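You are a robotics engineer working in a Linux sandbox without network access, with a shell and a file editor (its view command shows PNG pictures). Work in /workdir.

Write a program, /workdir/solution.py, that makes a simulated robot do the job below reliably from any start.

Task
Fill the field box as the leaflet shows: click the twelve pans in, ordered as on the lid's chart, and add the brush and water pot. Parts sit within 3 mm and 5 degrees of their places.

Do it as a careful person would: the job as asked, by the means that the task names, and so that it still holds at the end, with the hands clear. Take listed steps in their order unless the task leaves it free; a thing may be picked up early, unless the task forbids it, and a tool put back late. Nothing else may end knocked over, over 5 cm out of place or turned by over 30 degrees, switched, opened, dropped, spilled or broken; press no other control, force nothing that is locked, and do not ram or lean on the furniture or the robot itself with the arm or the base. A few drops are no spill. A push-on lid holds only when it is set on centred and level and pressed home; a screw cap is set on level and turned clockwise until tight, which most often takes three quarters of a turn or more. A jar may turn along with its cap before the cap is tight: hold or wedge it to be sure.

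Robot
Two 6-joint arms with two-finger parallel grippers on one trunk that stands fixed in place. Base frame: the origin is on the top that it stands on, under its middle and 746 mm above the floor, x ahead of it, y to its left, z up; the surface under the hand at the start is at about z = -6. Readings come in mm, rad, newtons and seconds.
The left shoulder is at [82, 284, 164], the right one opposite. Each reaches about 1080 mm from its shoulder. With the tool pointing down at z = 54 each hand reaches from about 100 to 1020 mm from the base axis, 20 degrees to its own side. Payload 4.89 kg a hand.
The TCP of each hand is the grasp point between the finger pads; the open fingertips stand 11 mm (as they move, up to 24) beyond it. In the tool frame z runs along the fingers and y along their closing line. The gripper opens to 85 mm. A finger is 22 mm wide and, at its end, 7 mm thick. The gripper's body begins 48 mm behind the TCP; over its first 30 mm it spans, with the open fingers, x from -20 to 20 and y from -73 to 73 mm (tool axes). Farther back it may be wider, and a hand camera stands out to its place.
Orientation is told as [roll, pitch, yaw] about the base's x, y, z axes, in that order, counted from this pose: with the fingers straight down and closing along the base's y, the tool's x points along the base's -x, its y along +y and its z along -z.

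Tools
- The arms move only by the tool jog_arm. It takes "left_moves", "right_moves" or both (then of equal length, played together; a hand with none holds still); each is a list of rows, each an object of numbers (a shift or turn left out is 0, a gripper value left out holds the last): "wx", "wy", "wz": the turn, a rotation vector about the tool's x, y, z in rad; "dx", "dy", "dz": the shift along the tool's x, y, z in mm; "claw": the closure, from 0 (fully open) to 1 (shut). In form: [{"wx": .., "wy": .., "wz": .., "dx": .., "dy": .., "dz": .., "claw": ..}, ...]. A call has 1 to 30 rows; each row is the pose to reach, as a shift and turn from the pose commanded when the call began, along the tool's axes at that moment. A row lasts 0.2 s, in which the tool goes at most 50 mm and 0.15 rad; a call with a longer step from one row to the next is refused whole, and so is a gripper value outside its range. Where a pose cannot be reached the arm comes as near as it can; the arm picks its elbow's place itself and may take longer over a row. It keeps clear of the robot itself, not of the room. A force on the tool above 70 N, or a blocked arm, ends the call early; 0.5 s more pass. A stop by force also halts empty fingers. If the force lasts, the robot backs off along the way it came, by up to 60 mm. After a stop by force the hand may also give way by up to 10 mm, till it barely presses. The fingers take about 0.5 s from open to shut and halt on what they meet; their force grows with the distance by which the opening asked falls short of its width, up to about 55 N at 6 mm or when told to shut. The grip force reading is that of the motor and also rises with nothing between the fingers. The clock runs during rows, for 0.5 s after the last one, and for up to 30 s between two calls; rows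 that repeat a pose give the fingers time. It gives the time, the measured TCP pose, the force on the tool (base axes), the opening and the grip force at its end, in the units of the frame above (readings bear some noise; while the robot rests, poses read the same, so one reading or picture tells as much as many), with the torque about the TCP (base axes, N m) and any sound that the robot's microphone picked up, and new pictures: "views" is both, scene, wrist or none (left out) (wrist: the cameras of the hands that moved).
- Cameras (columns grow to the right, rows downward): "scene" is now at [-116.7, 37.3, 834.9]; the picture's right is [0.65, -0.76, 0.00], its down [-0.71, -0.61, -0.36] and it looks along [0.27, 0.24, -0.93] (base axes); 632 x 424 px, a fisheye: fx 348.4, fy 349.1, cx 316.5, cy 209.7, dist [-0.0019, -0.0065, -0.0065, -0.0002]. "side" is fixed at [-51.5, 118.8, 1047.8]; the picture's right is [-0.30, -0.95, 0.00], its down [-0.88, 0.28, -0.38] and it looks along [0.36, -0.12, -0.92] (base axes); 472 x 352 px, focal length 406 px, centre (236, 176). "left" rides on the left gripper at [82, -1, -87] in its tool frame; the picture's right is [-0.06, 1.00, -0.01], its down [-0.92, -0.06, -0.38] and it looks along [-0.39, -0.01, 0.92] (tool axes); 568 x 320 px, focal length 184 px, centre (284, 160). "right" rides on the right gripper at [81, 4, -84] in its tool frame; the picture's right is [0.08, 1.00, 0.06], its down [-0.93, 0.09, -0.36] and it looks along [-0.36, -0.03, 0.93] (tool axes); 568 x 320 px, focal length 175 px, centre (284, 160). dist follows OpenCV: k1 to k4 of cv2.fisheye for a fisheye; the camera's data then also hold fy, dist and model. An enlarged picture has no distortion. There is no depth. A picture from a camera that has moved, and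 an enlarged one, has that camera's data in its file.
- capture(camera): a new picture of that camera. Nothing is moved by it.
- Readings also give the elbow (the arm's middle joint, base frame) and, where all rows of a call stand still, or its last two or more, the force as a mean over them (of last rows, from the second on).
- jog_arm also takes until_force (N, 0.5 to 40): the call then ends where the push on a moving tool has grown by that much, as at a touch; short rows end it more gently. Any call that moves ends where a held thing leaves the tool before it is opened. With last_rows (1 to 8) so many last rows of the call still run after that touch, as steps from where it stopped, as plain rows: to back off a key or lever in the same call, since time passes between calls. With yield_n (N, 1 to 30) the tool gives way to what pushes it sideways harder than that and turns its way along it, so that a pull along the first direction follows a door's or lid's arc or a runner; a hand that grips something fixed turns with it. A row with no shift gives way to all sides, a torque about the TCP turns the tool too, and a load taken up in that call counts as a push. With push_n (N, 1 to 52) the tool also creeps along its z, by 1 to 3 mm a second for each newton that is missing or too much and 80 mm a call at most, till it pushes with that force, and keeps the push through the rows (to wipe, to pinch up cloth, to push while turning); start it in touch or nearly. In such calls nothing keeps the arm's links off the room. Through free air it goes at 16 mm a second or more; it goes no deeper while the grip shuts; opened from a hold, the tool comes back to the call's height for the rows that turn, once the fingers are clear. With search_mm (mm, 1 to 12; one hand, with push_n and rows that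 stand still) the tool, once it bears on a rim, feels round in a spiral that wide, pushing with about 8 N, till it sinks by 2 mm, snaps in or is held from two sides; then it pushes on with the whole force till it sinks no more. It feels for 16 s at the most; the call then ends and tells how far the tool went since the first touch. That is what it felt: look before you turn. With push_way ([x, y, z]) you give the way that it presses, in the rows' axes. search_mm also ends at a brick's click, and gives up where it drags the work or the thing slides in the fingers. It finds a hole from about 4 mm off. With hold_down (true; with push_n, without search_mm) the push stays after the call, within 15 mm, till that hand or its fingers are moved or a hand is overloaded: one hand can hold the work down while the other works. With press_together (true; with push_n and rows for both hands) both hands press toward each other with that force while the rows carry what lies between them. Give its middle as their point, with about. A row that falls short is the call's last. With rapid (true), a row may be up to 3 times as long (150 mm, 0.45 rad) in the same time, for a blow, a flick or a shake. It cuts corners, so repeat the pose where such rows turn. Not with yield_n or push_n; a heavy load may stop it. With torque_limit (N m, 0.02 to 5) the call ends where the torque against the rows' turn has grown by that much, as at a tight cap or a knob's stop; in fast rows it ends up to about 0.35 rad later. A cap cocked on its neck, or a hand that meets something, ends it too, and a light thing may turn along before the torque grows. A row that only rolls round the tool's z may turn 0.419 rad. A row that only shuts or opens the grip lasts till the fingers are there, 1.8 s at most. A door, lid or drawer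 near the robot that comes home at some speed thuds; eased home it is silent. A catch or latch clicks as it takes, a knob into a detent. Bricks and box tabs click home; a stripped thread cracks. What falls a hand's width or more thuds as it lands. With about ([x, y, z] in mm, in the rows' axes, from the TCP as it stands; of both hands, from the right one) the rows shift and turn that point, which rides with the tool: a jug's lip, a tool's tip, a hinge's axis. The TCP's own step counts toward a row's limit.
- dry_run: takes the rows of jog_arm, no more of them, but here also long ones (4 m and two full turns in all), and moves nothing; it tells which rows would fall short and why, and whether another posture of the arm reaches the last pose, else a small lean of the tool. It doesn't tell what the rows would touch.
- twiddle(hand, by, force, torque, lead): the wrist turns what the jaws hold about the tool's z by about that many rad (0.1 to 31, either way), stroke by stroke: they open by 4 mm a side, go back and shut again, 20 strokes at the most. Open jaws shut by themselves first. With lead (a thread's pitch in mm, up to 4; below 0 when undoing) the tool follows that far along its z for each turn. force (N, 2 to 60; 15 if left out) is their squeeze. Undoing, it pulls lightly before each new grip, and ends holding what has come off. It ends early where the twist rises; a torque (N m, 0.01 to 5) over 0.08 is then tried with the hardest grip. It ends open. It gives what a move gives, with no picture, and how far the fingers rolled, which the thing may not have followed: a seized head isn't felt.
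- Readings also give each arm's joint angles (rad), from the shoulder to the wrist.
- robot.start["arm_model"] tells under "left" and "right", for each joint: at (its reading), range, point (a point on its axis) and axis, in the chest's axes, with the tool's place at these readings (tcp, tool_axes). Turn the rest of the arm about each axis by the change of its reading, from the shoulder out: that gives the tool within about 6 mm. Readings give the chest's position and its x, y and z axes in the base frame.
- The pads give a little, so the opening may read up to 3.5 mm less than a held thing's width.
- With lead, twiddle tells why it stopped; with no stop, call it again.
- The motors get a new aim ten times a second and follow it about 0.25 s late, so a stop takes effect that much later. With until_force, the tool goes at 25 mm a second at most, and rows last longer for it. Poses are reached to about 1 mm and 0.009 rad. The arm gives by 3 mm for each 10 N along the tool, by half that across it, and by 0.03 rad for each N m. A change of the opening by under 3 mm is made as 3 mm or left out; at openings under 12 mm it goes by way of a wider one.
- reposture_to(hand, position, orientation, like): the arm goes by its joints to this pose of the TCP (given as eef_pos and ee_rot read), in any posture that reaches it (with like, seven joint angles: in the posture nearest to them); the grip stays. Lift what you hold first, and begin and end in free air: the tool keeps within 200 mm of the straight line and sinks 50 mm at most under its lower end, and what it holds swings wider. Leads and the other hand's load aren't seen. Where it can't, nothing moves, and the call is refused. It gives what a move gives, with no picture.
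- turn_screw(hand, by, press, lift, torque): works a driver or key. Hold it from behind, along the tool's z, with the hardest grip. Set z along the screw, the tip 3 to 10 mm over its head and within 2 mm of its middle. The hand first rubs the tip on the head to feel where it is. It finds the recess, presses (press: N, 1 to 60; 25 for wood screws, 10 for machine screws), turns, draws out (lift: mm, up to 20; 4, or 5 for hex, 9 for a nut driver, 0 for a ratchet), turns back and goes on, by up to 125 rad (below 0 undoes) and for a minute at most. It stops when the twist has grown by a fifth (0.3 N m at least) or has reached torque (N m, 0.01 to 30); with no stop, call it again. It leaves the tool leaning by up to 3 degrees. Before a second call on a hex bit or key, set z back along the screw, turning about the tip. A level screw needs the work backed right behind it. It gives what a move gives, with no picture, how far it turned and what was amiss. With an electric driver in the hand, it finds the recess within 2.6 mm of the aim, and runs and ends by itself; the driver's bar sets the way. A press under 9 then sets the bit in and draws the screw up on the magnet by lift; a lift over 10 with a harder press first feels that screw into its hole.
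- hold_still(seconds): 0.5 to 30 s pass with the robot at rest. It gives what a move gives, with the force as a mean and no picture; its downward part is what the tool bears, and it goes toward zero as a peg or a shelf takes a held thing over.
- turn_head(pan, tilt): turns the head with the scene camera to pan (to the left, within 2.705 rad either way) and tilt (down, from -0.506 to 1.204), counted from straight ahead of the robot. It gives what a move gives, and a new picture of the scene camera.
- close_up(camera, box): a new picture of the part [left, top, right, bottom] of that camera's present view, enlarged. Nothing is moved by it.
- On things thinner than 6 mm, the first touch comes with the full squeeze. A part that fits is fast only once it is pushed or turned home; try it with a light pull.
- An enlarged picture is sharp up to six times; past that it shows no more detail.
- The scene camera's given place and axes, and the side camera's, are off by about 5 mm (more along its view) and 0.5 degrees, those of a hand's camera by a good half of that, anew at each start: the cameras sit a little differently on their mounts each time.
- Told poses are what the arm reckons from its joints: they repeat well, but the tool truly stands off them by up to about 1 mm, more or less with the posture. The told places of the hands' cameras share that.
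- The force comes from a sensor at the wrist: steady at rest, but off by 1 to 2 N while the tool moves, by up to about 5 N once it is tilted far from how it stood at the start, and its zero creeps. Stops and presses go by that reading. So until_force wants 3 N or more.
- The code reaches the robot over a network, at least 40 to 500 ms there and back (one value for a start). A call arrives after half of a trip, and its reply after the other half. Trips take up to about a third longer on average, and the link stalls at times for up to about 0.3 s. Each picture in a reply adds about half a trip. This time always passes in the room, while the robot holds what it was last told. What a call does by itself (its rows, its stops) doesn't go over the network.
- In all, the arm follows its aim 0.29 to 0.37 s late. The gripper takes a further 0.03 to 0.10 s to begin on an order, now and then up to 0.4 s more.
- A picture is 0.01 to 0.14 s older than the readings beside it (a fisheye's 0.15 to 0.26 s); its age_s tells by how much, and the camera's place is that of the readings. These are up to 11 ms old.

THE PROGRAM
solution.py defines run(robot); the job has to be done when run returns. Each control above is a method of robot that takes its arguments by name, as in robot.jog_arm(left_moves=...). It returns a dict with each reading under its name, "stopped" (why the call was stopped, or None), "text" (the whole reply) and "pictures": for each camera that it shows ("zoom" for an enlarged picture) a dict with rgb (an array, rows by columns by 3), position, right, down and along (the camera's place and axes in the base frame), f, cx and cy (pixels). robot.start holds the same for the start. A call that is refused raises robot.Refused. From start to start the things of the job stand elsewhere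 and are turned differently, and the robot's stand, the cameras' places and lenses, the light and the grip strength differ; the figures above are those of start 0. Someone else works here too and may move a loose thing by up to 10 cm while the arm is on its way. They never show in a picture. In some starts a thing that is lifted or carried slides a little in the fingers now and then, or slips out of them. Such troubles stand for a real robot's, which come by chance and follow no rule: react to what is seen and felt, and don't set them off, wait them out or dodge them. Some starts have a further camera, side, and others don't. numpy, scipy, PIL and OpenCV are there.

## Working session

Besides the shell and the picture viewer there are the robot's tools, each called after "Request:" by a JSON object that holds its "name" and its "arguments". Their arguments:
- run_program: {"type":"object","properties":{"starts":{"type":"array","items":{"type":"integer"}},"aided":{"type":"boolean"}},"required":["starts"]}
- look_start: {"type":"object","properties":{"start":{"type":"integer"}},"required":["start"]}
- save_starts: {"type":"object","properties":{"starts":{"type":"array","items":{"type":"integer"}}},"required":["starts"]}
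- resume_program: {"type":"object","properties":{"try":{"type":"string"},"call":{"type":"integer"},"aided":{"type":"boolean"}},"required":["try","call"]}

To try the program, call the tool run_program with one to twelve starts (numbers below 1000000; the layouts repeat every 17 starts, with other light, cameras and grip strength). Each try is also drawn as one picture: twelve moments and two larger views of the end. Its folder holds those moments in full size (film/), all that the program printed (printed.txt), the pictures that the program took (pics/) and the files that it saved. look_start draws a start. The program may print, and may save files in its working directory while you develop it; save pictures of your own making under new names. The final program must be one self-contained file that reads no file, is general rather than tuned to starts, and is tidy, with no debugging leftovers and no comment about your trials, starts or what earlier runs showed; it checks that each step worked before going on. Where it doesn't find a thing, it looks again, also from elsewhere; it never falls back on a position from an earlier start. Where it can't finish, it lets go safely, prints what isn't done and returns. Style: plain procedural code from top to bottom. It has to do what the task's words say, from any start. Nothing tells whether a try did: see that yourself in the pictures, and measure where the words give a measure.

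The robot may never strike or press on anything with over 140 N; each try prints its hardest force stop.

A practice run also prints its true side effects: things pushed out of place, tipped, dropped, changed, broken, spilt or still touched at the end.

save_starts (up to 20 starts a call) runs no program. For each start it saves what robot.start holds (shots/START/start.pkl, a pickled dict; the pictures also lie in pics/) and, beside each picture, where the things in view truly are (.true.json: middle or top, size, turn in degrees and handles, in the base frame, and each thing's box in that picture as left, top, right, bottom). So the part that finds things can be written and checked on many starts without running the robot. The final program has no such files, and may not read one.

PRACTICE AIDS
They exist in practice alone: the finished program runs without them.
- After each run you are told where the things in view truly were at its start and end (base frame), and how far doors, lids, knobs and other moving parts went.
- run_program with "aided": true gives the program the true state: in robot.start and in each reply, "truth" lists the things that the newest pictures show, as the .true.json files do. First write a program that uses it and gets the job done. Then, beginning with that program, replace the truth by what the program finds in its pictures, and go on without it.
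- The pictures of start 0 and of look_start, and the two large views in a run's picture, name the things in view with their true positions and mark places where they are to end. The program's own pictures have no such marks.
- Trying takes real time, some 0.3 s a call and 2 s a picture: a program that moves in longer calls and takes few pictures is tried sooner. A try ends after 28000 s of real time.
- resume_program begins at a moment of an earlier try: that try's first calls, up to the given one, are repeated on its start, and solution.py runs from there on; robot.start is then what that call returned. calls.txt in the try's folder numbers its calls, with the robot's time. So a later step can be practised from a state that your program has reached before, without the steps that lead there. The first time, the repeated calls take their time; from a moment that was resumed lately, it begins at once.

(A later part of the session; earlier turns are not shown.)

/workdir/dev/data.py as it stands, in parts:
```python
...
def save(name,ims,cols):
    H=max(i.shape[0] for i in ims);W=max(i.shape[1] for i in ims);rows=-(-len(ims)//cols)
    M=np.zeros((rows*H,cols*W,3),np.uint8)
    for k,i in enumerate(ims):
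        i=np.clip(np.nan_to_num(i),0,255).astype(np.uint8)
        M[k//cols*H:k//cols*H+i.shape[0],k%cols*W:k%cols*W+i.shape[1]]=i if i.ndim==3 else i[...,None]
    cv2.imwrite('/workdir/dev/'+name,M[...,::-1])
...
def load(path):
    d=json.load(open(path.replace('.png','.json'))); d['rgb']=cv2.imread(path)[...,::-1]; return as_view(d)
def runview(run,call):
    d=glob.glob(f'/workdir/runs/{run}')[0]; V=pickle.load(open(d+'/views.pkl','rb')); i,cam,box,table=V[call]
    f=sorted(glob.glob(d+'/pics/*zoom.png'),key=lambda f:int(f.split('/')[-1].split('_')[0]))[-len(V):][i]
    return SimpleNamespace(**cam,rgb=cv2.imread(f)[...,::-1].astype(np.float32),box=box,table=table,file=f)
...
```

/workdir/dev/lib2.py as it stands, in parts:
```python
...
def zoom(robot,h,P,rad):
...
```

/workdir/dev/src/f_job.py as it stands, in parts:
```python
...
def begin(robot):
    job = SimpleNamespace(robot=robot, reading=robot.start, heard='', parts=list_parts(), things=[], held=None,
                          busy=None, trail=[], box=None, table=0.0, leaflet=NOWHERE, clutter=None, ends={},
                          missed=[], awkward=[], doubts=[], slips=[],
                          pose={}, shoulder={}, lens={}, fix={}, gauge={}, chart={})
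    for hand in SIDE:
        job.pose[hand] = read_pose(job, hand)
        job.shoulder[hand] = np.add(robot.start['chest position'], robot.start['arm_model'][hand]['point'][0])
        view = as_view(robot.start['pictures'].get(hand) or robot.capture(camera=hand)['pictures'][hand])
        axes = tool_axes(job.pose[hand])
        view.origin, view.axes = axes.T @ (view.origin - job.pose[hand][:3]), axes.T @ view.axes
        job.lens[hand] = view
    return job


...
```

Request:
{"name": "run_program", "arguments": {"starts": [6800,6802,6803,6805,6806,6807,6808,6810,6811,6812,6813,6816]}}

```text
start 6800: the program ran to its end; ended at 2104 s after 2042 calls; force stops 0; side effects: none; picture: runs/057_start6800/film.png
truly, at the start (base frame, mm): field box middle [291.0, 66.0, 4.0], turned -100.0 degrees; travel brush middle [305.0, 467.0, 0.0], turned 172.0 degrees; steel water pot middle [436.0, -62.0, 10.0], turned -48.0 degrees; primrose paint pan middle [188.0, -319.0, -1.0], turned -76.0 degrees; marigold paint pan middle [391.0, -202.0, 6.0], turned 177.0 degrees; vermilion paint pan middle [417.0, 361.0, 5.0], turned 164.0 degrees; magenta paint pan middle [323.0, 309.0, 5.0], turned 50.0 degrees; violet paint pan middle [129.0, 206.0, -1.0], turned -83.0 degrees; cobalt paint pan middle [311.0, -204.0, 6.0], turned 119.0 degrees; turquoise paint pan middle [387.0, -127.0, 6.0], turned 169.0 degrees; leaf green paint pan middle [413.0, 266.0, 5.0], turned -41.0 degrees; buff paint pan middle [134.0, 117.0, -1.0], turned -39.0 degrees; sepia paint pan middle [418.0, 480.0, -1.0], turned 144.0 degrees; slate paint pan middle [311.0, -149.0, 6.0], turned -16.0 degrees; lamp black paint pan middle [166.0, 252.0, -1.0], turned 76.0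 degrees; field box leaflet middle [621.0, 74.0, 127.0], turned -102.0 degrees
truly, at the end (base frame, mm): field box middle [292.0, 66.0, 4.0], turned -100.0 degrees; travel brush middle [296.0, 89.0, 11.0], turned -100.0 degrees; steel water pot middle [277.0, -16.0, 15.0], turned 34.0 degrees; primrose paint pan middle [333.0, 139.0, 5.0], turned -100.0 degrees; marigold paint pan middle [329.0, 117.0, 5.0], turned -100.0 degrees; vermilion paint pan middle [326.0, 95.0, 5.0], turned 80.0 degrees; magenta paint pan middle [322.0, 74.0, 5.0], turned -100.0 degrees; violet paint pan middle [318.0, 52.0, 5.0], turned 80.0 degrees; cobalt paint pan middle [314.0, 30.0, 5.0], turned -100.0 degrees; turquoise paint pan middle [278.0, 149.0, 5.0], turned 80.0 degrees; leaf green paint pan middle [274.0, 127.0, 5.0], turned -100.0 degrees; buff paint pan middle [270.0, 105.0, 5.0], turned -100.0 degrees; sepia paint pan middle [266.0, 83.0, 5.0], turned 80.0 degrees; slate paint pan middle [263.0, 62.0, 5.0], turned 80.0 degrees; lamp black paint pan middle [259.0, 40.0, 5.0], turned -100.0 degrees; field box leaflet middle [621.0, 74.0, 127.0], turned -102.0 degrees
truly, parts that move: field box lid turns from 0 (shut) to 180 (open) degrees: 180 at the start, 180 to 180 on the way, 180 at the end
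The field box is filled.

start 6802: the program ran to its end; ended at 1371 s after 1012 calls; force stops 0; side effects: none; picture: runs/057_start6802/film.png
truly, at the start (base frame, mm): field box middle [299.0, -109.0, 5.0], turned -90.0 degrees; travel brush middle [328.0, 262.0, 13.0], turned 148.0 degrees; steel water pot middle [71.0, -109.0, 12.0], turned -59.0 degrees; primrose paint pan middle [471.0, -218.0, 1.0], turned -1.0 degrees; marigold paint pan middle [372.0, 165.0, 6.0], turned 79.0 degrees; vermilion paint pan middle [355.0, -292.0, 7.0], turned 12.0 degrees; magenta paint pan middle [303.0, -267.0, 7.0], turned 42.0 degrees; violet paint pan middle [124.0, -48.0, 1.0], turned -88.0 degrees; cobalt paint pan middle [226.0, -433.0, 7.0], turned -8.0 degrees; turquoise paint pan middle [331.0, 308.0, 1.0], turned -63.0 degrees; leaf green paint pan middle [388.0, 102.0, 6.0], turned -37.0 degrees; buff paint pan middle [327.0, -355.0, 7.0], turned 3.0 degrees; sepia paint pan middle [470.0, 51.0, 1.0], turned 74.0 degrees; slate paint pan middle [367.0, -334.0, 7.0], turned 38.0 degrees; lamp black paint pan middle [160.0, 80.0, 1.0], turned -119.0 degrees; field box leaflet middle [623.0, -77.0, 128.0], turned -85.0 degrees
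truly, at the end (base frame, mm): field box middle [299.0, -112.0, 5.0], turned -88.0 degrees; travel brush middle [298.0, -88.0, 13.0], turned -88.0 degrees; steel water pot middle [302.0, -196.0, 17.0], turned 32.0 degrees; primrose paint pan middle [324.0, -31.0, 7.0], turned 92.0 degrees; marigold paint pan middle [325.0, -53.0, 7.0], turned -87.0 degrees; vermilion paint pan middle [326.0, -75.0, 7.0], turned 92.0 degrees; magenta paint pan middle [327.0, -98.0, 7.0], turned 93.0 degrees; violet paint pan middle [328.0, -120.0, 7.0], turned 92.0 degrees; cobalt paint pan middle [329.0, -142.0, 7.0], turned 92.0 degrees; turquoise paint pan middle [267.0, -33.0, 7.0], turned -87.0 degrees; leaf green paint pan middle [268.0, -55.0, 7.0], turned 92.0 degrees; buff paint pan middle [269.0, -77.0, 7.0], turned 93.0 degrees; sepia paint pan middle [270.0, -100.0, 7.0], turned -88.0 degrees; slate paint pan middle [271.0, -122.0, 7.0], turned 92.0 degrees; lamp black paint pan middle [272.0, -145.0, 7.0], turned 92.0 degrees; field box leaflet middle [623.0, -77.0, 128.0], turned -85.0 degrees
truly, parts that move: field box lid turns from 0 (shut) to 180 (open) degrees: 180 at the start, 180 to 180 on the way, 180 at the end
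The field box is filled.

start 6803: the program ran to its end; ended at 1264 s after 990 calls; force stops 0; side effects: none; picture: runs/057_start6803/film.png
truly, at the start (base frame, mm): field box middle [220.0, 65.0, 6.0], turned -97.0 degrees; travel brush middle [156.0, 273.0, 16.0], turned -23.0 degrees; steel water pot middle [147.0, -198.0, 20.0], turned -97.0 degrees; primrose paint pan middle [375.0, -79.0, 1.0], turned 7.0 degrees; marigold paint pan middle [235.0, -171.0, 7.0], turned 21.0 degrees; vermilion paint pan middle [299.0, -98.0, 7.0], turned 98.0 degrees; magenta paint pan middle [278.0, 278.0, 8.0], turned 56.0 degrees; violet paint pan middle [334.0, 246.0, 8.0], turned -104.0 degrees; cobalt paint pan middle [220.0, -101.0, 7.0], turned 4.0 degrees; turquoise paint pan middle [45.0, 98.0, 1.0], turned 91.0 degrees; leaf green paint pan middle [296.0, -180.0, 7.0], turned 164.0 degrees; buff paint pan middle [375.0, -137.0, 1.0], turned -43.0 degrees; sepia paint pan middle [431.0, 234.0, 1.0], turned -39.0 degrees; slate paint pan middle [339.0, 286.0, 8.0], turned -65.0 degrees; field box leaflet middle [552.0, 34.0, 128.0], turned -101.0 degrees; field box lid middle [356.0, 76.0, 0.0], turned to 180.0 degrees (shut 0.0, open 180.0)
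truly, at the end (base frame, mm): field box middle [220.0, 65.0, 6.0], turned -97.0 degrees; travel brush middle [223.0, 91.0, 14.0], turned -97.0 degrees; steel water pot middle [209.0, -26.0, 19.0], turned -14.0 degrees; primrose paint pan middle [262.0, 149.0, 8.0], turned 83.0 degrees; marigold paint pan middle [259.0, 125.0, 8.0], turned 83.0 degrees; vermilion paint pan middle [256.0, 100.0, 8.0], turned -96.0 degrees; magenta paint pan middle [253.0, 76.0, 8.0], turned -96.0 degrees; violet paint pan middle [250.0, 51.0, 8.0], turned 84.0 degrees; cobalt paint pan middle [247.0, 27.0, 8.0], turned 83.0 degrees; turquoise paint pan middle [199.0, 156.0, 8.0], turned 83.0 degrees; leaf green paint pan middle [196.0, 132.0, 8.0], turned -97.0 degrees; buff paint pan middle [194.0, 107.0, 8.0], turned 84.0 degrees; sepia paint pan middle [191.0, 83.0, 8.0], turned -97.0 degrees; slate paint pan middle [188.0, 59.0, 8.0], turned -97.0 degrees; lamp black paint pan middle [185.0, 34.0, 8.0], turned 83.0 degrees
truly, parts that move: field box lid turns from 0 (shut) to 180 (open) degrees: 180 at the start, 180 to 180 on the way, 180 at the end
The field box is filled.

start 6805: the program ran to its end; ended at 1111 s after 1268 calls; force stops 0; side effects: none; picture: runs/057_start6805/film.png
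truly, at the start (base frame, mm): field box middle [247.0, 109.0, 2.0], turned -86.0 degrees; travel brush middle [155.0, 326.0, 10.0], turned -3.0 degrees; steel water pot middle [322.0, -317.0, 10.0], turned -136.0 degrees; primrose paint pan middle [358.0, -139.0, 4.0], turned 58.0 degrees; marigold paint pan middle [301.0, -81.0, 4.0], turned -98.0 degrees; vermilion paint pan middle [289.0, -168.0, 4.0], turned 92.0 degrees; magenta paint pan middle [274.0, 382.0, 4.0], turned 141.0 degrees; violet paint pan middle [261.0, 516.0, -3.0], turned -37.0 degrees; cobalt paint pan middle [330.0, 321.0, 4.0], turned -73.0 degrees; turquoise paint pan middle [76.0, 95.0, -3.0], turned -55.0 degrees; leaf green paint pan middle [237.0, -81.0, 4.0], turned 57.0 degrees; buff paint pan middle [446.0, -90.0, -3.0], turned 9.0 degrees; sepia paint pan middle [113.0, 149.0, -3.0], turned -24.0 degrees; slate paint pan middle [354.0, -51.0, 4.0], turned -63.0 degrees; lamp black paint pan middle [97.0, 240.0, -3.0], turned 117.0 degrees; field box leaflet middle [575.0, 125.0, 125.0], turned -81.0 degrees
truly, at the end (base frame, mm): field box middle [246.0, 111.0, 2.0], turned -85.0 degrees; travel brush middle [244.0, 139.0, 10.0], turned -85.0 degrees; steel water pot middle [254.0, 20.0, 15.0], turned -41.0 degrees; primrose paint pan middle [270.0, 200.0, 4.0], turned 95.0 degrees; marigold paint pan middle [272.0, 176.0, 4.0], turned -85.0 degrees; vermilion paint pan middle [274.0, 152.0, 4.0], turned -85.0 degrees; magenta paint pan middle [276.0, 128.0, 4.0], turned -85.0 degrees; violet paint pan middle [278.0, 104.0, 4.0], turned -85.0 degrees; cobalt paint pan middle [280.0, 79.0, 4.0], turned -85.0 degrees; turquoise paint pan middle [208.0, 195.0, 4.0], turned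 -85.0 degrees; leaf green paint pan middle [210.0, 171.0, 4.0], turned 95.0 degrees; buff paint pan middle [212.0, 147.0, 4.0], turned 95.0 degrees; sepia paint pan middle [214.0, 123.0, 4.0], turned -85.0 degrees; slate paint pan middle [216.0, 98.0, 4.0], turned 95.0 degrees; lamp black paint pan middle [218.0, 74.0, 4.0], turned 95.0 degrees; field box leaflet middle [575.0, 125.0, 125.0], turned -81.0 degrees
truly, parts that move: field box lid turns from 0 (shut) to 180 (open) degrees: 180 at the start, 180 to 180 on the way, 180 at the end
The field box is filled.

start 6806: the program ran to its end; ended at 1041 s after 841 calls; force stops 0; side effects: none; picture: runs/057_start6806/film.png
truly, at the start (base frame, mm): field box middle [307.0, 14.0, 3.0], turned -92.0 degrees; travel brush middle [263.0, 369.0, 12.0], turned 68.0 degrees; steel water pot middle [530.0, -242.0, 10.0], turned -130.0 degrees; primrose paint pan middle [413.0, -82.0, -2.0], turned 88.0 degrees; marigold paint pan middle [371.0, -161.0, 5.0], turned -136.0 degrees; vermilion paint pan middle [350.0, 216.0, 4.0], turned 33.0 degrees; magenta paint pan middle [329.0, -183.0, 5.0], turned -6.0 degrees; violet paint pan middle [461.0, 163.0, -2.0], turned -135.0 degrees; cobalt paint pan middle [384.0, -229.0, 5.0], turned 77.0 degrees; turquoise paint pan middle [448.0, 252.0, -2.0], turned 145.0 degrees; leaf green paint pan middle [288.0, 185.0, 4.0], turned 172.0 degrees; buff paint pan middle [328.0, -408.0, -2.0], turned -10.0 degrees; sepia paint pan middle [116.0, 12.0, -2.0], turned 106.0 degrees; slate paint pan middle [290.0, 235.0, 4.0], turned -171.0 degrees; lamp black paint pan middle [293.0, -261.0, 5.0], turned 166.0 degrees; field box leaflet middle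 [624.0, 67.0, 126.0], turned -83.0 degrees
truly, at the end (base frame, mm): field box middle [309.0, 15.0, 3.0], turned -92.0 degrees; travel brush middle [311.0, 42.0, 11.0], turned -92.0 degrees; steel water pot middle [307.0, -72.0, 15.0], turned -42.0 degrees; primrose paint pan middle [341.0, 98.0, 4.0], turned -91.0 degrees; marigold paint pan middle [341.0, 75.0, 4.0], turned -91.0 degrees; vermilion paint pan middle [340.0, 51.0, 4.0], turned -92.0 degrees; magenta paint pan middle [339.0, 28.0, 4.0], turned 89.0 degrees; violet paint pan middle [339.0, 5.0, 4.0], turned 88.0 degrees; cobalt paint pan middle [338.0, -18.0, 4.0], turned 88.0 degrees; turquoise paint pan middle [282.0, 99.0, 4.0], turned 89.0 degrees; leaf green paint pan middle [281.0, 76.0, 4.0], turned -92.0 degrees; buff paint pan middle [281.0, 53.0, 4.0], turned 88.0 degrees; sepia paint pan middle [280.0, 30.0, 4.0], turned 88.0 degrees; slate paint pan middle [279.0, 6.0, 4.0], turned 88.0 degrees; lamp black paint pan middle [279.0, -17.0, 4.0], turned -91.0 degrees
truly, parts that move: field box lid turns from 0 (shut) to 180 (open) degrees: 180 at the start, 180 to 180 on the way, 180 at the end
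The field box is filled.

start 6807: the program ran to its end; ended at 1005 s after 723 calls; force stops 0; side effects: none; picture: runs/057_start6807/film.png
truly, at the start (base frame, mm): field box middle [302.0, -45.0, 8.0], turned -74.0 degrees; travel brush middle [277.0, 311.0, 16.0], turned 172.0 degrees; steel water pot middle [551.0, -313.0, 14.0], turned -158.0 degrees; primrose paint pan middle [88.0, -125.0, 3.0], turned 99.0 degrees; marigold paint pan middle [335.0, -221.0, 9.0], turned 62.0 degrees; vermilion paint pan middle [259.0, 222.0, 9.0], turned 9.0 degrees; magenta paint pan middle [351.0, 224.0, 9.0], turned -66.0 degrees; violet paint pan middle [172.0, 41.0, 3.0], turned 168.0 degrees; cobalt paint pan middle [394.0, -216.0, 9.0], turned 9.0 degrees; turquoise paint pan middle [460.0, 196.0, 3.0], turned 175.0 degrees; leaf green paint pan middle [323.0, -328.0, 9.0], turned 69.0 degrees; buff paint pan middle [490.0, -171.0, 3.0], turned 175.0 degrees; sepia paint pan middle [353.0, 144.0, 9.0], turned -98.0 degrees; slate paint pan middle [411.0, -298.0, 9.0], turned 6.0 degrees; lamp black paint pan middle [466.0, 137.0, 3.0], turned -167.0 degrees; field box leaflet middle [621.0, -14.0, 131.0], turned -85.0 degrees
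truly, at the end (base frame, mm): field box middle [301.0, -48.0, 8.0], turned -73.0 degrees; travel brush middle [294.0, -24.0, 15.0], turned -74.0 degrees; steel water pot middle [325.0, -130.0, 19.0], turned -59.0 degrees; primrose paint pan middle [305.0, 38.0, 9.0], turned -73.0 degrees; marigold paint pan middle [312.0, 17.0, 9.0], turned 106.0 degrees; vermilion paint pan middle [318.0, -5.0, 9.0], turned -74.0 degrees; magenta paint pan middle [325.0, -27.0, 9.0], turned -73.0 degrees; violet paint pan middle [331.0, -49.0, 9.0], turned 107.0 degrees; cobalt paint pan middle [338.0, -71.0, 9.0], turned 106.0 degrees; turquoise paint pan middle [250.0, 22.0, 9.0], turned 106.0 degrees; leaf green paint pan middle [256.0, 0.0, 9.0], turned 107.0 degrees; buff paint pan middle [263.0, -22.0, 9.0], turned -73.0 degrees; sepia paint pan middle [269.0, -44.0, 9.0], turned -73.0 degrees; slate paint pan middle [276.0, -65.0, 9.0], turned 107.0 degrees; lamp black paint pan middle [282.0, -87.0, 9.0], turned 106.0 degrees
truly, parts that move: field box lid turns from 0 (shut) to 180 (open) degrees: 180 at the start, 180 to 180 on the way, 180 at the end
The field box is filled.

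start 6808: the program ran to its end; ended at 1188 s after 961 calls; force stops 0; side effects: none; picture: runs/057_start6808/film.png
truly, at the start (base frame, mm): field box middle [333.0, 42.0, 4.0], turned -95.0 degrees; travel brush middle [194.0, 253.0, 7.0], turned 12.0 degrees; steel water pot middle [349.0, -285.0, 17.0], turned -123.0 degrees; primrose paint pan middle [468.0, -181.0, -1.0], turned -70.0 degrees; marigold paint pan middle [391.0, -175.0, 5.0], turned -56.0 degrees; vermilion paint pan middle [288.0, 322.0, 5.0], turned -31.0 degrees; magenta paint pan middle [369.0, -233.0, 5.0], turned 54.0 degrees; violet paint pan middle [275.0, 475.0, -1.0], turned 157.0 degrees; cobalt paint pan middle [407.0, 235.0, 5.0], turned -95.0 degrees; turquoise paint pan middle [318.0, -220.0, 5.0], turned 83.0 degrees; leaf green paint pan middle [361.0, 245.0, 5.0], turned -111.0 degrees; buff paint pan middle [142.0, -8.0, -1.0], turned -4.0 degrees; sepia paint pan middle [328.0, -159.0, 5.0], turned -120.0 degrees; slate paint pan middle [342.0, 339.0, 5.0], turned -82.0 degrees; lamp black paint pan middle [453.0, 470.0, -1.0], turned -4.0 degrees; water pot tray middle [316.0, -209.0, 0.0], turned -97.0 degrees
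truly, at the end (base frame, mm): field box middle [335.0, 43.0, 4.0], turned -95.0 degrees; travel brush middle [338.0, 70.0, 12.0], turned -96.0 degrees; steel water pot middle [328.0, -48.0, 16.0], turned -38.0 degrees; primrose paint pan middle [374.0, 126.0, 5.0], turned 85.0 degrees; marigold paint pan middle [371.0, 102.0, 5.0], turned 85.0 degrees; vermilion paint pan middle [369.0, 78.0, 5.0], turned -95.0 degrees; magenta paint pan middle [367.0, 54.0, 5.0], turned 85.0 degrees; violet paint pan middle [365.0, 30.0, 5.0], turned 85.0 degrees; cobalt paint pan middle [363.0, 6.0, 5.0], turned 85.0 degrees; turquoise paint pan middle [312.0, 132.0, 5.0], turned 85.0 degrees; leaf green paint pan middle [310.0, 108.0, 5.0], turned 85.0 degrees; buff paint pan middle [308.0, 84.0, 5.0], turned 85.0 degrees; sepia paint pan middle [306.0, 60.0, 5.0], turned -95.0 degrees; slate paint pan middle [304.0, 35.0, 5.0], turned -95.0 degrees; lamp black paint pan middle [302.0, 11.0, 5.0], turned -95.0 degrees
truly, parts that move: field box lid turns from 0 (shut) to 180 (open) degrees: 180 at the start, 180 to 180 on the way, 180 at the end
The pan slipped out of the fingers.
The field box is filled.

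start 6810: the program ran to its end; ended at 1061 s after 949 calls; force stops 0; side effects: none; picture: runs/057_start6810/film.png
truly, at the start (base frame, mm): field box middle [309.0, -81.0, 8.0], turned -93.0 degrees; travel brush middle [337.0, 345.0, 4.0], turned -4.0 degrees; steel water pot middle [473.0, -326.0, 15.0], turned 110.0 degrees; primrose paint pan middle [264.0, -391.0, 9.0], turned -120.0 degrees; marigold paint pan middle [299.0, -284.0, 9.0], turned -82.0 degrees; vermilion paint pan middle [256.0, 255.0, 9.0], turned -72.0 degrees; magenta paint pan middle [349.0, 157.0, 9.0], turned 39.0 degrees; violet paint pan middle [461.0, 68.0, 3.0], turned 167.0 degrees; cobalt paint pan middle [326.0, -327.0, 9.0], turned -97.0 degrees; turquoise paint pan middle [226.0, 337.0, 3.0], turned -7.0 degrees; leaf green paint pan middle [396.0, 92.0, 9.0], turned 170.0 degrees; buff paint pan middle [437.0, -167.0, 3.0], turned 13.0 degrees; sepia paint pan middle [216.0, -364.0, 9.0], turned -56.0 degrees; slate paint pan middle [335.0, -259.0, 9.0], turned -69.0 degrees; lamp black paint pan middle [122.0, -20.0, 3.0], turned -146.0 degrees; field box leaflet middle [642.0, -111.0, 131.0], turned -97.0 degrees
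truly, at the end (base frame, mm): field box middle [307.0, -79.0, 8.0], turned -93.0 degrees; travel brush middle [308.0, -52.0, 15.0], turned -94.0 degrees; steel water pot middle [301.0, -165.0, 19.0], turned -164.0 degrees; primrose paint pan middle [341.0, 2.0, 9.0], turned 86.0 degrees; marigold paint pan middle [340.0, -21.0, 9.0], turned -93.0 degrees; vermilion paint pan middle [338.0, -44.0, 9.0], turned -93.0 degrees; magenta paint pan middle [337.0, -67.0, 9.0], turned -94.0 degrees; violet paint pan middle [336.0, -90.0, 9.0], turned 87.0 degrees; cobalt paint pan middle [334.0, -113.0, 9.0], turned -94.0 degrees; turquoise paint pan middle [283.0, 6.0, 9.0], turned 87.0 degrees; leaf green paint pan middle [281.0, -17.0, 9.0], turned 86.0 degrees; buff paint pan middle [280.0, -40.0, 9.0], turned 87.0 degrees; sepia paint pan middle [278.0, -63.0, 9.0], turned -94.0 degrees; slate paint pan middle [277.0, -86.0, 9.0], turned -93.0 degrees; lamp black paint pan middle [276.0, -109.0, 9.0], turned -93.0 degrees; field box leaflet middle [642.0, -111.0, 131.0], turned -97.0 degrees
truly, parts that move: field box lid turns from 0 (shut) to 180 (open) degrees: 180 at the start, 180 to 180 on the way, 180 at the end
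The field box is filled.

start 6811: the simulator could not run this start; take another

start 6812: the program ran to its end; ended at 996 s after 992 calls; force stops 0; side effects: none; picture: runs/057_start6812/film.png
truly, at the start (base frame, mm): field box middle [252.0, -36.0, 1.0], turned -82.0 degrees; travel brush middle [334.0, 266.0, 6.0], turned 71.0 degrees; steel water pot middle [277.0, -453.0, 7.0], turned -7.0 degrees; primrose paint pan middle [172.0, -261.0, -4.0], turned -145.0 degrees; marigold paint pan middle [334.0, 170.0, 2.0], turned 55.0 degrees; vermilion paint pan middle [298.0, -203.0, 3.0], turned 124.0 degrees; magenta paint pan middle [328.0, -244.0, 3.0], turned -48.0 degrees; violet paint pan middle [59.0, 82.0, -4.0], turned 36.0 degrees; cobalt paint pan middle [276.0, 210.0, 2.0], turned -85.0 degrees; turquoise paint pan middle [112.0, 61.0, -4.0], turned -23.0 degrees; leaf green paint pan middle [386.0, -280.0, 3.0], turned 27.0 degrees; buff paint pan middle [396.0, -124.0, -4.0], turned -93.0 degrees; sepia paint pan middle [270.0, 382.0, -4.0], turned 93.0 degrees; slate paint pan middle [388.0, -215.0, 3.0], turned -169.0 degrees; lamp black paint pan middle [426.0, 201.0, -4.0], turned 96.0 degrees; field box leaflet middle [593.0, -23.0, 124.0], turned -87.0 degrees
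truly, at the end (base frame, mm): field box middle [253.0, -37.0, 1.0], turned -82.0 degrees; travel brush middle [249.0, -12.0, 8.0], turned -81.0 degrees; steel water pot middle [266.0, -121.0, 12.0], turned -88.0 degrees; primrose paint pan middle [269.0, 47.0, 2.0], turned -82.0 degrees; marigold paint pan middle [273.0, 25.0, 2.0], turned -81.0 degrees; vermilion paint pan middle [276.0, 3.0, 2.0], turned -81.0 degrees; magenta paint pan middle [279.0, -20.0, 2.0], turned 98.0 degrees; violet paint pan middle [283.0, -42.0, 2.0], turned -82.0 degrees; cobalt paint pan middle [286.0, -64.0, 2.0], turned 98.0 degrees; turquoise paint pan middle [212.0, 39.0, 2.0], turned -82.0 degrees; leaf green paint pan middle [216.0, 16.0, 2.0], turned 98.0 degrees; buff paint pan middle [219.0, -6.0, 2.0], turned -81.0 degrees; sepia paint pan middle [222.0, -28.0, 2.0], turned -81.0 degrees; slate paint pan middle [226.0, -51.0, 2.0], turned -81.0 degrees; lamp black paint pan middle [229.0, -73.0, 2.0], turned 98.0 degrees
truly, parts that move: field box lid turns from 0 (shut) to 180 (open) degrees: 180 at the start, 180 to 180 on the way, 180 at the end
The field box is filled.

start 6813: the program ran to its end; ended at 1029 s after 851 calls; force stops 0; side effects: none; picture: runs/057_start6813/film.png
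truly, at the start (base frame, mm): field box middle [243.0, -18.0, 9.0], turned -91.0 degrees; travel brush middle [289.0, 415.0, 10.0], turned 65.0 degrees; steel water pot middle [212.0, -320.0, 21.0], turned -75.0 degrees; primrose paint pan middle [482.0, -286.0, 4.0], turned 21.0 degrees; marigold paint pan middle [308.0, 255.0, 10.0], turned -26.0 degrees; vermilion paint pan middle [402.0, -275.0, 10.0], turned -160.0 degrees; magenta paint pan middle [240.0, 296.0, 10.0], turned 147.0 degrees; violet paint pan middle [224.0, 168.0, 10.0], turned -92.0 degrees; cobalt paint pan middle [299.0, 167.0, 10.0], turned -90.0 degrees; turquoise paint pan middle [270.0, -273.0, 10.0], turned -139.0 degrees; leaf green paint pan middle [285.0, -213.0, 10.0], turned -176.0 degrees; buff paint pan middle [360.0, -124.0, 4.0], turned -152.0 degrees; sepia paint pan middle [113.0, 142.0, 4.0], turned 155.0 degrees; slate paint pan middle [367.0, -206.0, 10.0], turned 70.0 degrees; lamp black paint pan middle [343.0, 185.0, 10.0], turned 62.0 degrees; field box leaflet middle [567.0, -31.0, 132.0], turned -93.0 degrees
truly, at the end (base frame, mm): field box middle [242.0, -16.0, 9.0], turned -92.0 degrees; travel brush middle [243.0, 10.0, 16.0], turned -91.0 degrees; steel water pot middle [239.0, -102.0, 20.0], turned -77.0 degrees; primrose paint pan middle [274.0, 64.0, 10.0], turned 88.0 degrees; marigold paint pan middle [273.0, 42.0, 10.0], turned -92.0 degrees; vermilion paint pan middle [272.0, 19.0, 10.0], turned -92.0 degrees; magenta paint pan middle [271.0, -4.0, 10.0], turned -92.0 degrees; violet paint pan middle [271.0, -27.0, 10.0], turned 88.0 degrees; cobalt paint pan middle [270.0, -50.0, 10.0], turned -92.0 degrees; turquoise paint pan middle [215.0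, 66.0, 10.0], turned -92.0 degrees; leaf green paint pan middle [215.0, 43.0, 10.0], turned -92.0 degrees; buff paint pan middle [214.0, 21.0, 10.0], turned -92.0 degrees; sepia paint pan middle [213.0, -2.0, 10.0], turned -92.0 degrees; slate paint pan middle [212.0, -25.0, 10.0], turned 88.0 degrees; lamp black paint pan middle [212.0, -48.0, 10.0], turned -92.0 degrees
truly, parts that move: field box lid turns from 0 (shut) to 180 (open) degrees: 180 at the start, 180 to 180 on the way, 180 at the end
The field box is filled.

start 6816: the program ran to its end; ended at 964 s after 764 calls; force stops 0; side effects: none; picture: runs/057_start6816/film.png
truly, at the start (base frame, mm): field box middle [294.0, -60.0, 6.0], turned -84.0 degrees; travel brush middle [249.0, 137.0, 12.0], turned -162.0 degrees; steel water pot middle [354.0, -345.0, 20.0], turned 64.0 degrees; primrose paint pan middle [395.0, -152.0, 1.0], turned 44.0 degrees; marigold paint pan middle [288.0, 228.0, 8.0], turned -40.0 degrees; vermilion paint pan middle [407.0, -293.0, 8.0], turned -58.0 degrees; magenta paint pan middle [243.0, 193.0, 8.0], turned -52.0 degrees; violet paint pan middle [361.0, 161.0, 8.0], turned -66.0 degrees; cobalt paint pan middle [331.0, -292.0, 8.0], turned -59.0 degrees; turquoise paint pan middle [405.0, -237.0, 8.0], turned -85.0 degrees; leaf green paint pan middle [327.0, -254.0, 8.0], turned -82.0 degrees; buff paint pan middle [504.0, -232.0, 1.0], turned 21.0 degrees; sepia paint pan middle [119.0, -35.0, 1.0], turned 122.0 degrees; slate paint pan middle [285.0, 292.0, 8.0], turned 122.0 degrees; lamp black paint pan middle [283.0, 399.0, 1.0], turned 69.0 degrees; field box leaflet middle [622.0, -3.0, 129.0], turned -87.0 degrees
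truly, at the end (base frame, mm): field box middle [295.0, -55.0, 6.0], turned -89.0 degrees; travel brush middle [294.0, -28.0, 15.0], turned -88.0 degrees; steel water pot middle [297.0, -148.0, 19.0], turned 157.0 degrees; primrose paint pan middle [325.0, 34.0, 8.0], turned 92.0 degrees; marigold paint pan middle [325.0, 9.0, 8.0], turned -89.0 degrees; vermilion paint pan middle [326.0, -15.0, 8.0], turned 91.0 degrees; magenta paint pan middle [326.0, -40.0, 8.0], turned 91.0 degrees; violet paint pan middle [327.0, -65.0, 8.0], turned -89.0 degrees; cobalt paint pan middle [327.0, -90.0, 8.0], turned 91.0 degrees; turquoise paint pan middle [261.0, 33.0, 8.0], turned 91.0 degrees; leaf green paint pan middle [262.0, 8.0, 8.0], turned 91.0 degrees; buff paint pan middle [262.0, -17.0, 8.0], turned 91.0 degrees; sepia paint pan middle [263.0, -41.0, 8.0], turned -89.0 degrees; slate paint pan middle [263.0, -66.0, 8.0], turned 91.0 degrees; lamp black paint pan middle [264.0, -91.0, 8.0], turned 91.0 degrees
truly, parts that move: field box lid turns from 0 (shut) to 180 (open) degrees: 180 at the start, 180 to 180 on the way, 180 at the end
The field box is filled.
```

```bash
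cd /workdir; ls -d runs/057*; ls -la runs/057_start6811 2>/dev/null; tail -3 runs/057_start6811/calls.txt 2>/dev/null; for r in 6800 6805 6807; do awk '{print $NF}' runs/057_start$r/calls.txt | sort | uniq -c | tr '\n' ' '; echo; done
cd dev; python3 - <<'EOF'
s=open('endchk.py').read()
new='''D = {
6800:"292 66 4 -100;296 89 11 -100;277 -16 15 34;333 139 5 -100;329 117 5 -100;326 95 5 80;322 74 5 -100;318 52 5 80;314 30 5 -100;278 149 5 80;274 127 5 -100;270 105 5 -100;266 83 5 80;263 62 5 80;259 40 5 -100",
6802:"299 -112 5 -88;298 -88 13 -88;302 -196 17 32;324 -31 7 92;325 -53 7 -87;326 -75 7 92;327 -98 7 93;328 -120 7 92;329 -142 7 92;267 -33 7 -87;268 -55 7 92;269 -77 7 93;270 -100 7 -88;271 -122 7 92;272 -145 7 92",
6803:"220 65 6 -97;223 91 14 -97;209 -26 19 -14;262 149 8 83;259 125 8 83;256 100 8 -96;253 76 8 -96;250 51 8 84;247 27 8 83;199 156 8 83;196 132 8 -97;194 107 8 84;191 83 8 -97;188 59 8 -97;185 34 8 83",
6805:"246 111 2 -85;244 139 10 -85;254 20 15 -41;270 200 4 95;272 176 4 -85;274 152 4 -85;276 128 4 -85;278 104 4 -85;280 79 4 -85;208 195 4 -85;210 171 4 95;212 147 4 95;214 123 4 -85;216 98 4 95;218 74 4 95",
6806:"309 15 3 -92;311 42 11 -92;307 -72 15 -42;341 98 4 -91;341 75 4 -91;340 51 4 -92;339 28 4 89;339 5 4 88;338 -18 4 88;282 99 4 89;281 76 4 -92;281 53 4 88;280 30 4 88;279 6 4 88;279 -17 4 -91",
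6807:"301 -48 8 -73;294 -24 15 -74;325 -130 19 -59;305 38 9 -73;312 17 9 106;318 -5 9 -74;325 -27 9 -73;331 -49 9 107;338 -71 9 106;250 22 9 106;256 0 9 107;263 -22 9 -73;269 -44 9 -73;276 -65 9 107;282 -87 9 106",
6808:"335 43 4 -95;338 70 12 -96;328 -48 16 -38;374 126 5 85;371 102 5 85;369 78 5 -95;367 54 5 85;365 30 5 85;363 6 5 85;312 132 5 85;310 108 5 85;308 84 5 85;306 60 5 -95;304 35 5 -95;302 11 5 -95",
6810:"307 -79 8 -93;308 -52 15 -94;301 -165 19 -164;341 2 9 86;340 -21 9 -93;338 -44 9 -93;337 -67 9 -94;336 -90 9 87;334 -113 9 -94;283 6 9 87;281 -17 9 86;280 -40 9 87;278 -63 9 -94;277 -86 9 -93;276 -109 9 -93",
6812:"253 -37 1 -82;249 -12 8 -81;266 -121 12 -88;269 47 2 -82;273 25 2 -81;276 3 2 -81;279 -20 2 98;283 -42 2 -82;286 -64 2 98;212 39 2 -82;216 16 2 98;219 -6 2 -81;222 -28 2 -81;226 -51 2 -81;229 -73 2 98",
6813:"242 -16 9 -92;243 10 16 -91;239 -102 20 -77;274 64 10 88;273 42 10 -92;272 19 10 -92;271 -4 10 -92;271 -27 10 88;270 -50 10 -92;215 66 10 -92;215 43 10 -92;214 21 10 -92;213 -2 10 -92;212 -25 10 88;212 -48 10 -92",
6816:"295 -55 6 -89;294 -28 15 -88;297 -148 19 157;325 34 8 92;325 9 8 -89;326 -15 8 91;326 -40 8 91;327 -65 8 -89;327 -90 8 91;261 33 8 91;262 8 8 91;262 -17 8 91;263 -41 8 -89;263 -66 8 91;264 -91 8 91",
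}
'''
exec(s[:s.index('D = {')]+new+s[s.index('N=np'):])
EOF
echo; python3 - <<'EOF'
from data import *
ims=[]
for d in sorted(glob.glob('/workdir/runs/057_*')):
    fs=sorted(glob.glob(d+'/pics/*zoom.png'),key=lambda f:int(f.split('/')[-1].split('_')[0]))
    if len(fs)<20: continue
    im=cv2.imread(fs[-15])[...,::-1]; im=cv2.resize(im,None,fx=420/im.shape[1],fy=420/im.shape[1],interpolation=cv2.INTER_AREA).copy()
    ims.append(cv2.putText(im,d[-4:],(3,14),0,.5,(255,255,0),1))
save('a.png',ims,3)
EOF
```

```text
runs/057_start6800
runs/057_start6802
runs/057_start6803
runs/057_start6805
runs/057_start6806
runs/057_start6807
runs/057_start6808
runs/057_start6810
runs/057_start6811
runs/057_start6812
runs/057_start6813
runs/057_start6816
total 2196
drwxr-xr-x   4 agent agent    4096 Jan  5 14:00 .
drwxr-xr-x 149 agent agent    4096 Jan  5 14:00 ..
drwxr-xr-x   2 agent agent 1937408 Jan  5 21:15 .link
drwxr-xr-x   2 agent agent  217088 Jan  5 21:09 pics
-rw-r--r--   1 agent agent     868 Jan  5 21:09 printed.txt
-rw-r--r--   1 agent agent   71467 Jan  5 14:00 solution.py
    249 close_up    1310 dry_run     482 jog_arm       1 turn_head 
    244 close_up     637 dry_run     386 jog_arm       1 turn_head 
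    244 close_up     122 dry_run     356 jog_arm       1 turn_head 
6800 size 0.93 | off mm: pans 0.8 brush 0.6 pot 0.7 | deg: pans 0 brush 0 | z over box: pans {1} brush 7 pot 11
6802 size 0.95 | off mm: pans 0.8 brush 0.4 pot 0.2 | deg: pans 1 brush 0 | z over box: pans {2} brush 8 pot 12
6803 size 1.04 | off mm: pans 0.7 brush 0.6 pot 1.0 | deg: pans 1 brush 0 | z over box: pans {2} brush 8 pot 13
6805 size 1.03 | off mm: pans 0.8 brush 1.7 pot 0.1 | deg: pans 0 brush 0 | z over box: pans {2} brush 8 pot 13
6806 size 0.99 | off mm: pans 0.9 brush 2.0 pot 1.3 | deg: pans 1 brush 0 | z over box: pans {1} brush 8 pot 12
6807 size 0.96 | off mm: pans 0.9 brush 0.4 pot 1.0 | deg: pans 1 brush 1 | z over box: pans {1} brush 7 pot 11
6808 size 1.02 | off mm: pans 1.1 brush 1.1 pot 1.1 | deg: pans 0 brush 1 | z over box: pans {1} brush 8 pot 12
6810 size 0.98 | off mm: pans 1.4 brush 1.9 pot 1.7 | deg: pans 1 brush 1 | z over box: pans {1} brush 7 pot 11
6812 size 0.95 | off mm: pans 1.3 brush 0.9 pot 1.2 | deg: pans 1 brush 1 | z over box: pans {1} brush 7 pot 11
6813 size 0.96 | off mm: pans 1.0 brush 1.3 pot 0.4 | deg: pans 0 brush 1 | z over box: pans {1} brush 7 pot 11
6816 size 1.05 | off mm: pans 1.0 brush 0.5 pot 0.4 | deg: pans 1 brush 1 | z over box: pans {2} brush 9 pot 13
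brush from the middle of the twelve pans, along / across the box
6800 [0.4 0.1]; 6802 [ 0.4 -0. ]; 6803 [ 0.6 -0.3]; 6805 [-1.7  0.2]; 6806 [-1.5  0.9]; 6807 [-0.3  0.4]; 6808 [-1.2  0.3]; 6810 [-1.5 -0.5]; 6812 [-0.8 -0. ]; 6813 [-1.8  0.3]; 6816 [-0.4 -0.2]; 
```

View /workdir/dev/a.png

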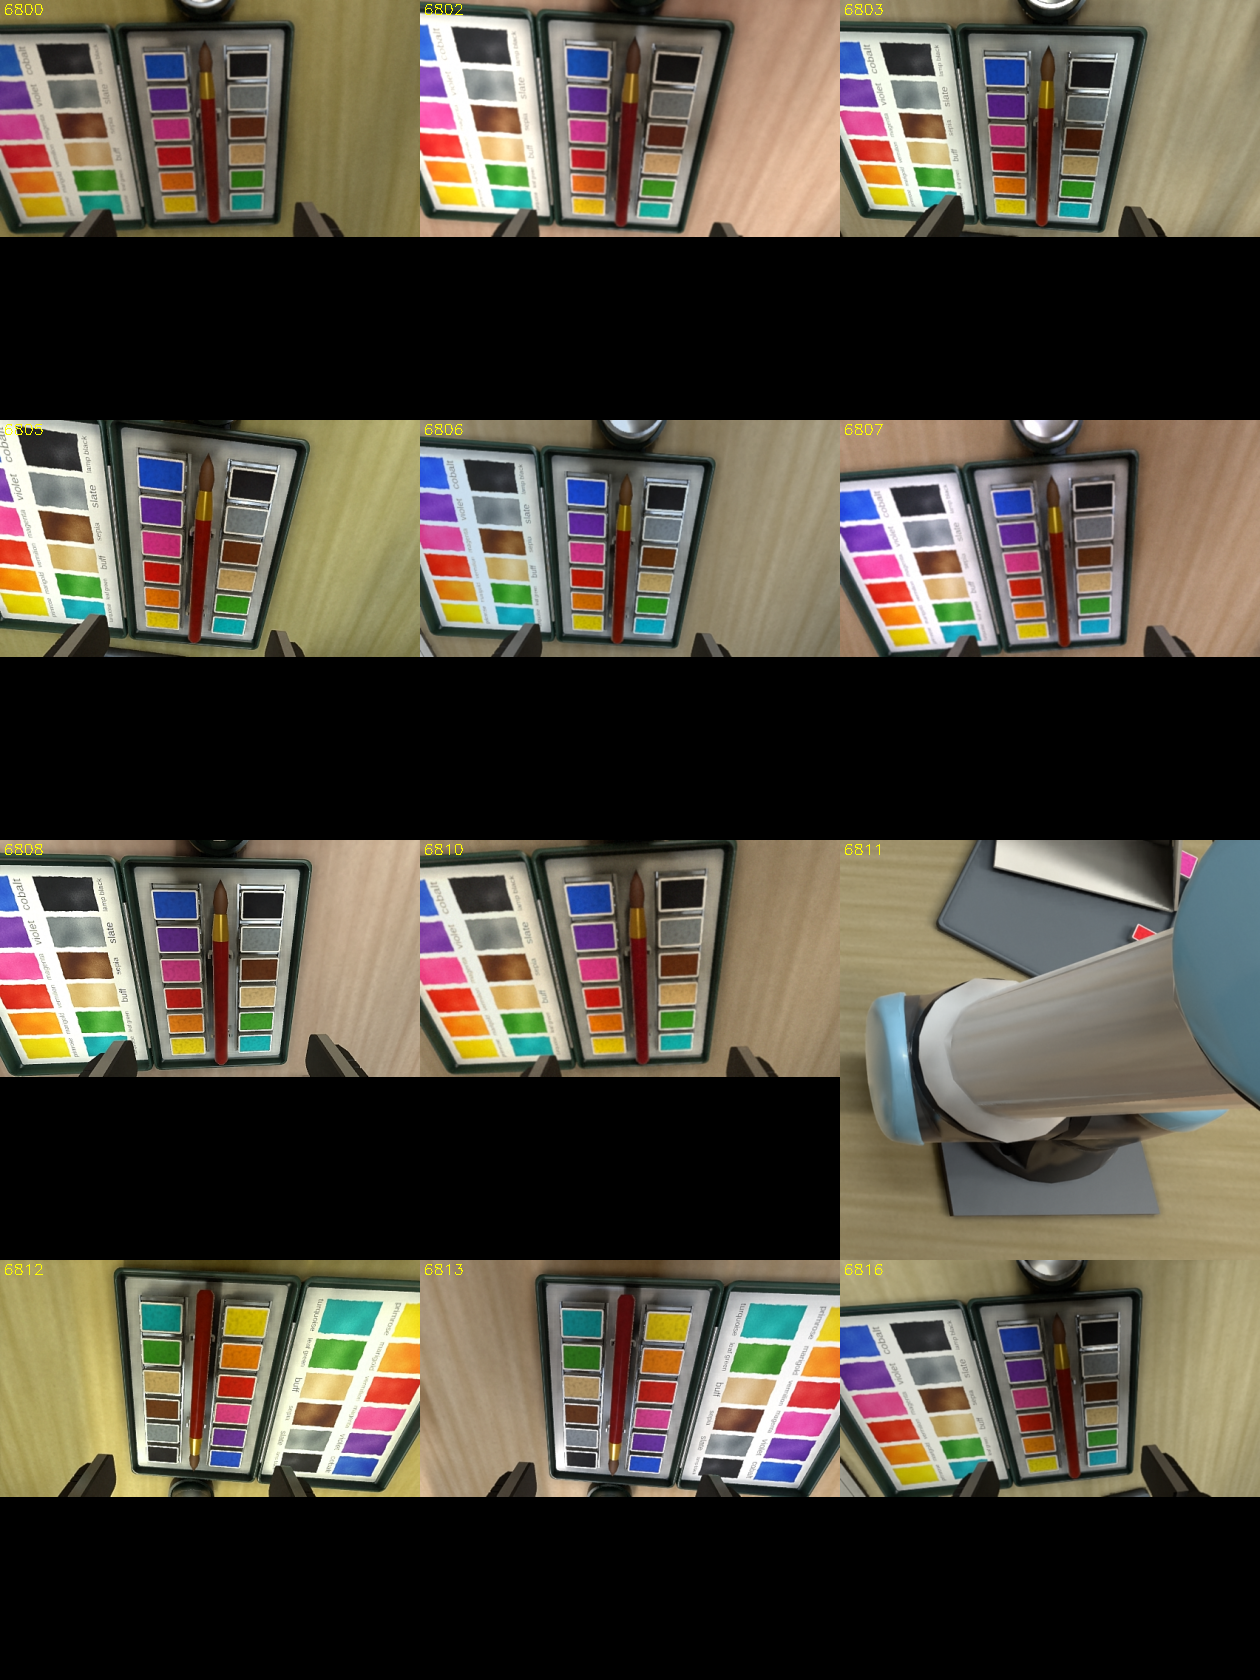

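```bash
cd /workdir; cat runs/057_start6811/printed.txt; ls runs/057_start6811/pics/*.png | wc -l; cd dev; python3 - <<'EOF'
from data import *
d='/workdir/runs/057_start6811'
fs=sorted(glob.glob(d+'/pics/*.png'),key=lambda f:int(f.split('/')[-1].split('_')[0]))
print(fs[-1])
for f in fs[:60]:
    j=json.load(open(f.replace('.png','.json'))); print(f.split('/')[-1][:-4],[int(v) for v in j['position']],end='; ')
ims=[]
for f in fs[:48]:
    im=cv2.imread(f)[...,::-1]; k=min(230/im.shape[1],150/im.shape[0]); im=cv2.resize(im,None,fx=k,fy=k,interpolation=cv2.INTER_AREA).copy()
    ims.append(cv2.putText(im,f.split('/')[-1][:-4],(3,12),0,.4,(255,255,0),1))
save('a.png',ims,6)
EOF
```

```text
Trouble: the pan 1 of the back row is nowhere to be seen
Trouble: the pan 1 of the back row is nowhere to be seen
Trouble: the pan 2 of the back row would not go in
Trouble: the pan 2 of the back row would not go in
Trouble: the pan 4 of the back row is nowhere to be seen
Trouble: the pan 4 of the back row is nowhere to be seen
Trouble: the pan 3 of the back row is nowhere to be seen
Trouble: the pan 3 of the back row is nowhere to be seen
Trouble: the pan 5 of the back row is nowhere to be seen
Trouble: the pan 5 of the back row is nowhere to be seen
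Trouble: the pan 6 of the back row is out of reach
Trouble: the pan 6 of the back row is out of reach
Trouble: the pan 1 of the front row would not go in
Trouble: the pan 1 of the front row is out of reach
Trouble: the pan 2 of the front row is out of reach
Trouble: the pan 2 of the front row is out of reach
2981
/workdir/runs/057_start6811/pics/31351_zoom.png
000_scene [-106, -19, 834]; 000_left [480, -40, 396]; 000_right [398, -558, 362]; 000_side [53, -1, 1097]; 006_scene [-99, 0, 837]; 007_zoom [-99, 0, 837]; 008_zoom [-99, 0, 837]; 009_zoom [-99, 0, 837]; 010_zoom [-99, 0, 837]; 011_zoom [-99, 0, 837]; 012_zoom [-99, 0, 837]; 013_zoom [-99, 0, 837]; 014_zoom [-99, 0, 837]; 020_zoom [474, -41, 315]; 026_zoom [436, -125, 185]; 031_zoom [417, 13, 185]; 032_zoom [417, 13, 185]; 044_zoom [415, 22, 185]; 052_zoom [472, -51, 309]; 056_zoom [429, -127, 181]; 061_zoom [417, 15, 179]; 062_zoom [417, 15, 179]; 071_zoom [422, 20, 180]; 075_zoom [-99, 0, 837]; 076_zoom [-99, 0, 837]; 077_zoom [-99, 0, 837]; 078_zoom [-99, 0, 837]; 079_zoom [-99, 0, 837]; 080_zoom [-99, 0, 837]; 081_zoom [-99, 0, 837]; 082_zoom [-99, 0, 837]; 083_zoom [-99, 0, 837]; 085_zoom [-99, 0, 837]; 086_zoom [-99, 0, 837]; 087_zoom [-99, 0, 837]; 088_zoom [-99, 0, 837]; 089_zoom [-99, 0, 837]; 090_zoom [-99, 0, 837]; 091_zoom [-99, 0, 837]; 096_zoom [402, 197, 404]; 100_zoom [402, 32, 405]; 108_zoom [396, -27, 404]; 111_zoom [396, -193, 403]; 118_zoom [283, 191, 405]; 121_zoom [282, 26, 404]; 127_zoom [277, -32, 403]; 131_zoom [278, -197, 403]; 134_zoom [-99, 0, 837]; 135_zoom [-99, 0, 837]; 136_zoom [-99, 0, 837]; 137_zoom [-99, 0, 837]; 138_zoom [-99, 0, 837]; 139_zoom [-99, 0, 837]; 140_zoom [-99, 0, 837]; 141_zoom [-99, 0, 837]; 146_zoom [402, 198, 404]; 149_zoom [401, 33, 404]; 158_zoom [396, -29, 403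]; 161_zoom [396, -192, 404]; 168_zoom [283, 192, 405]; 
```

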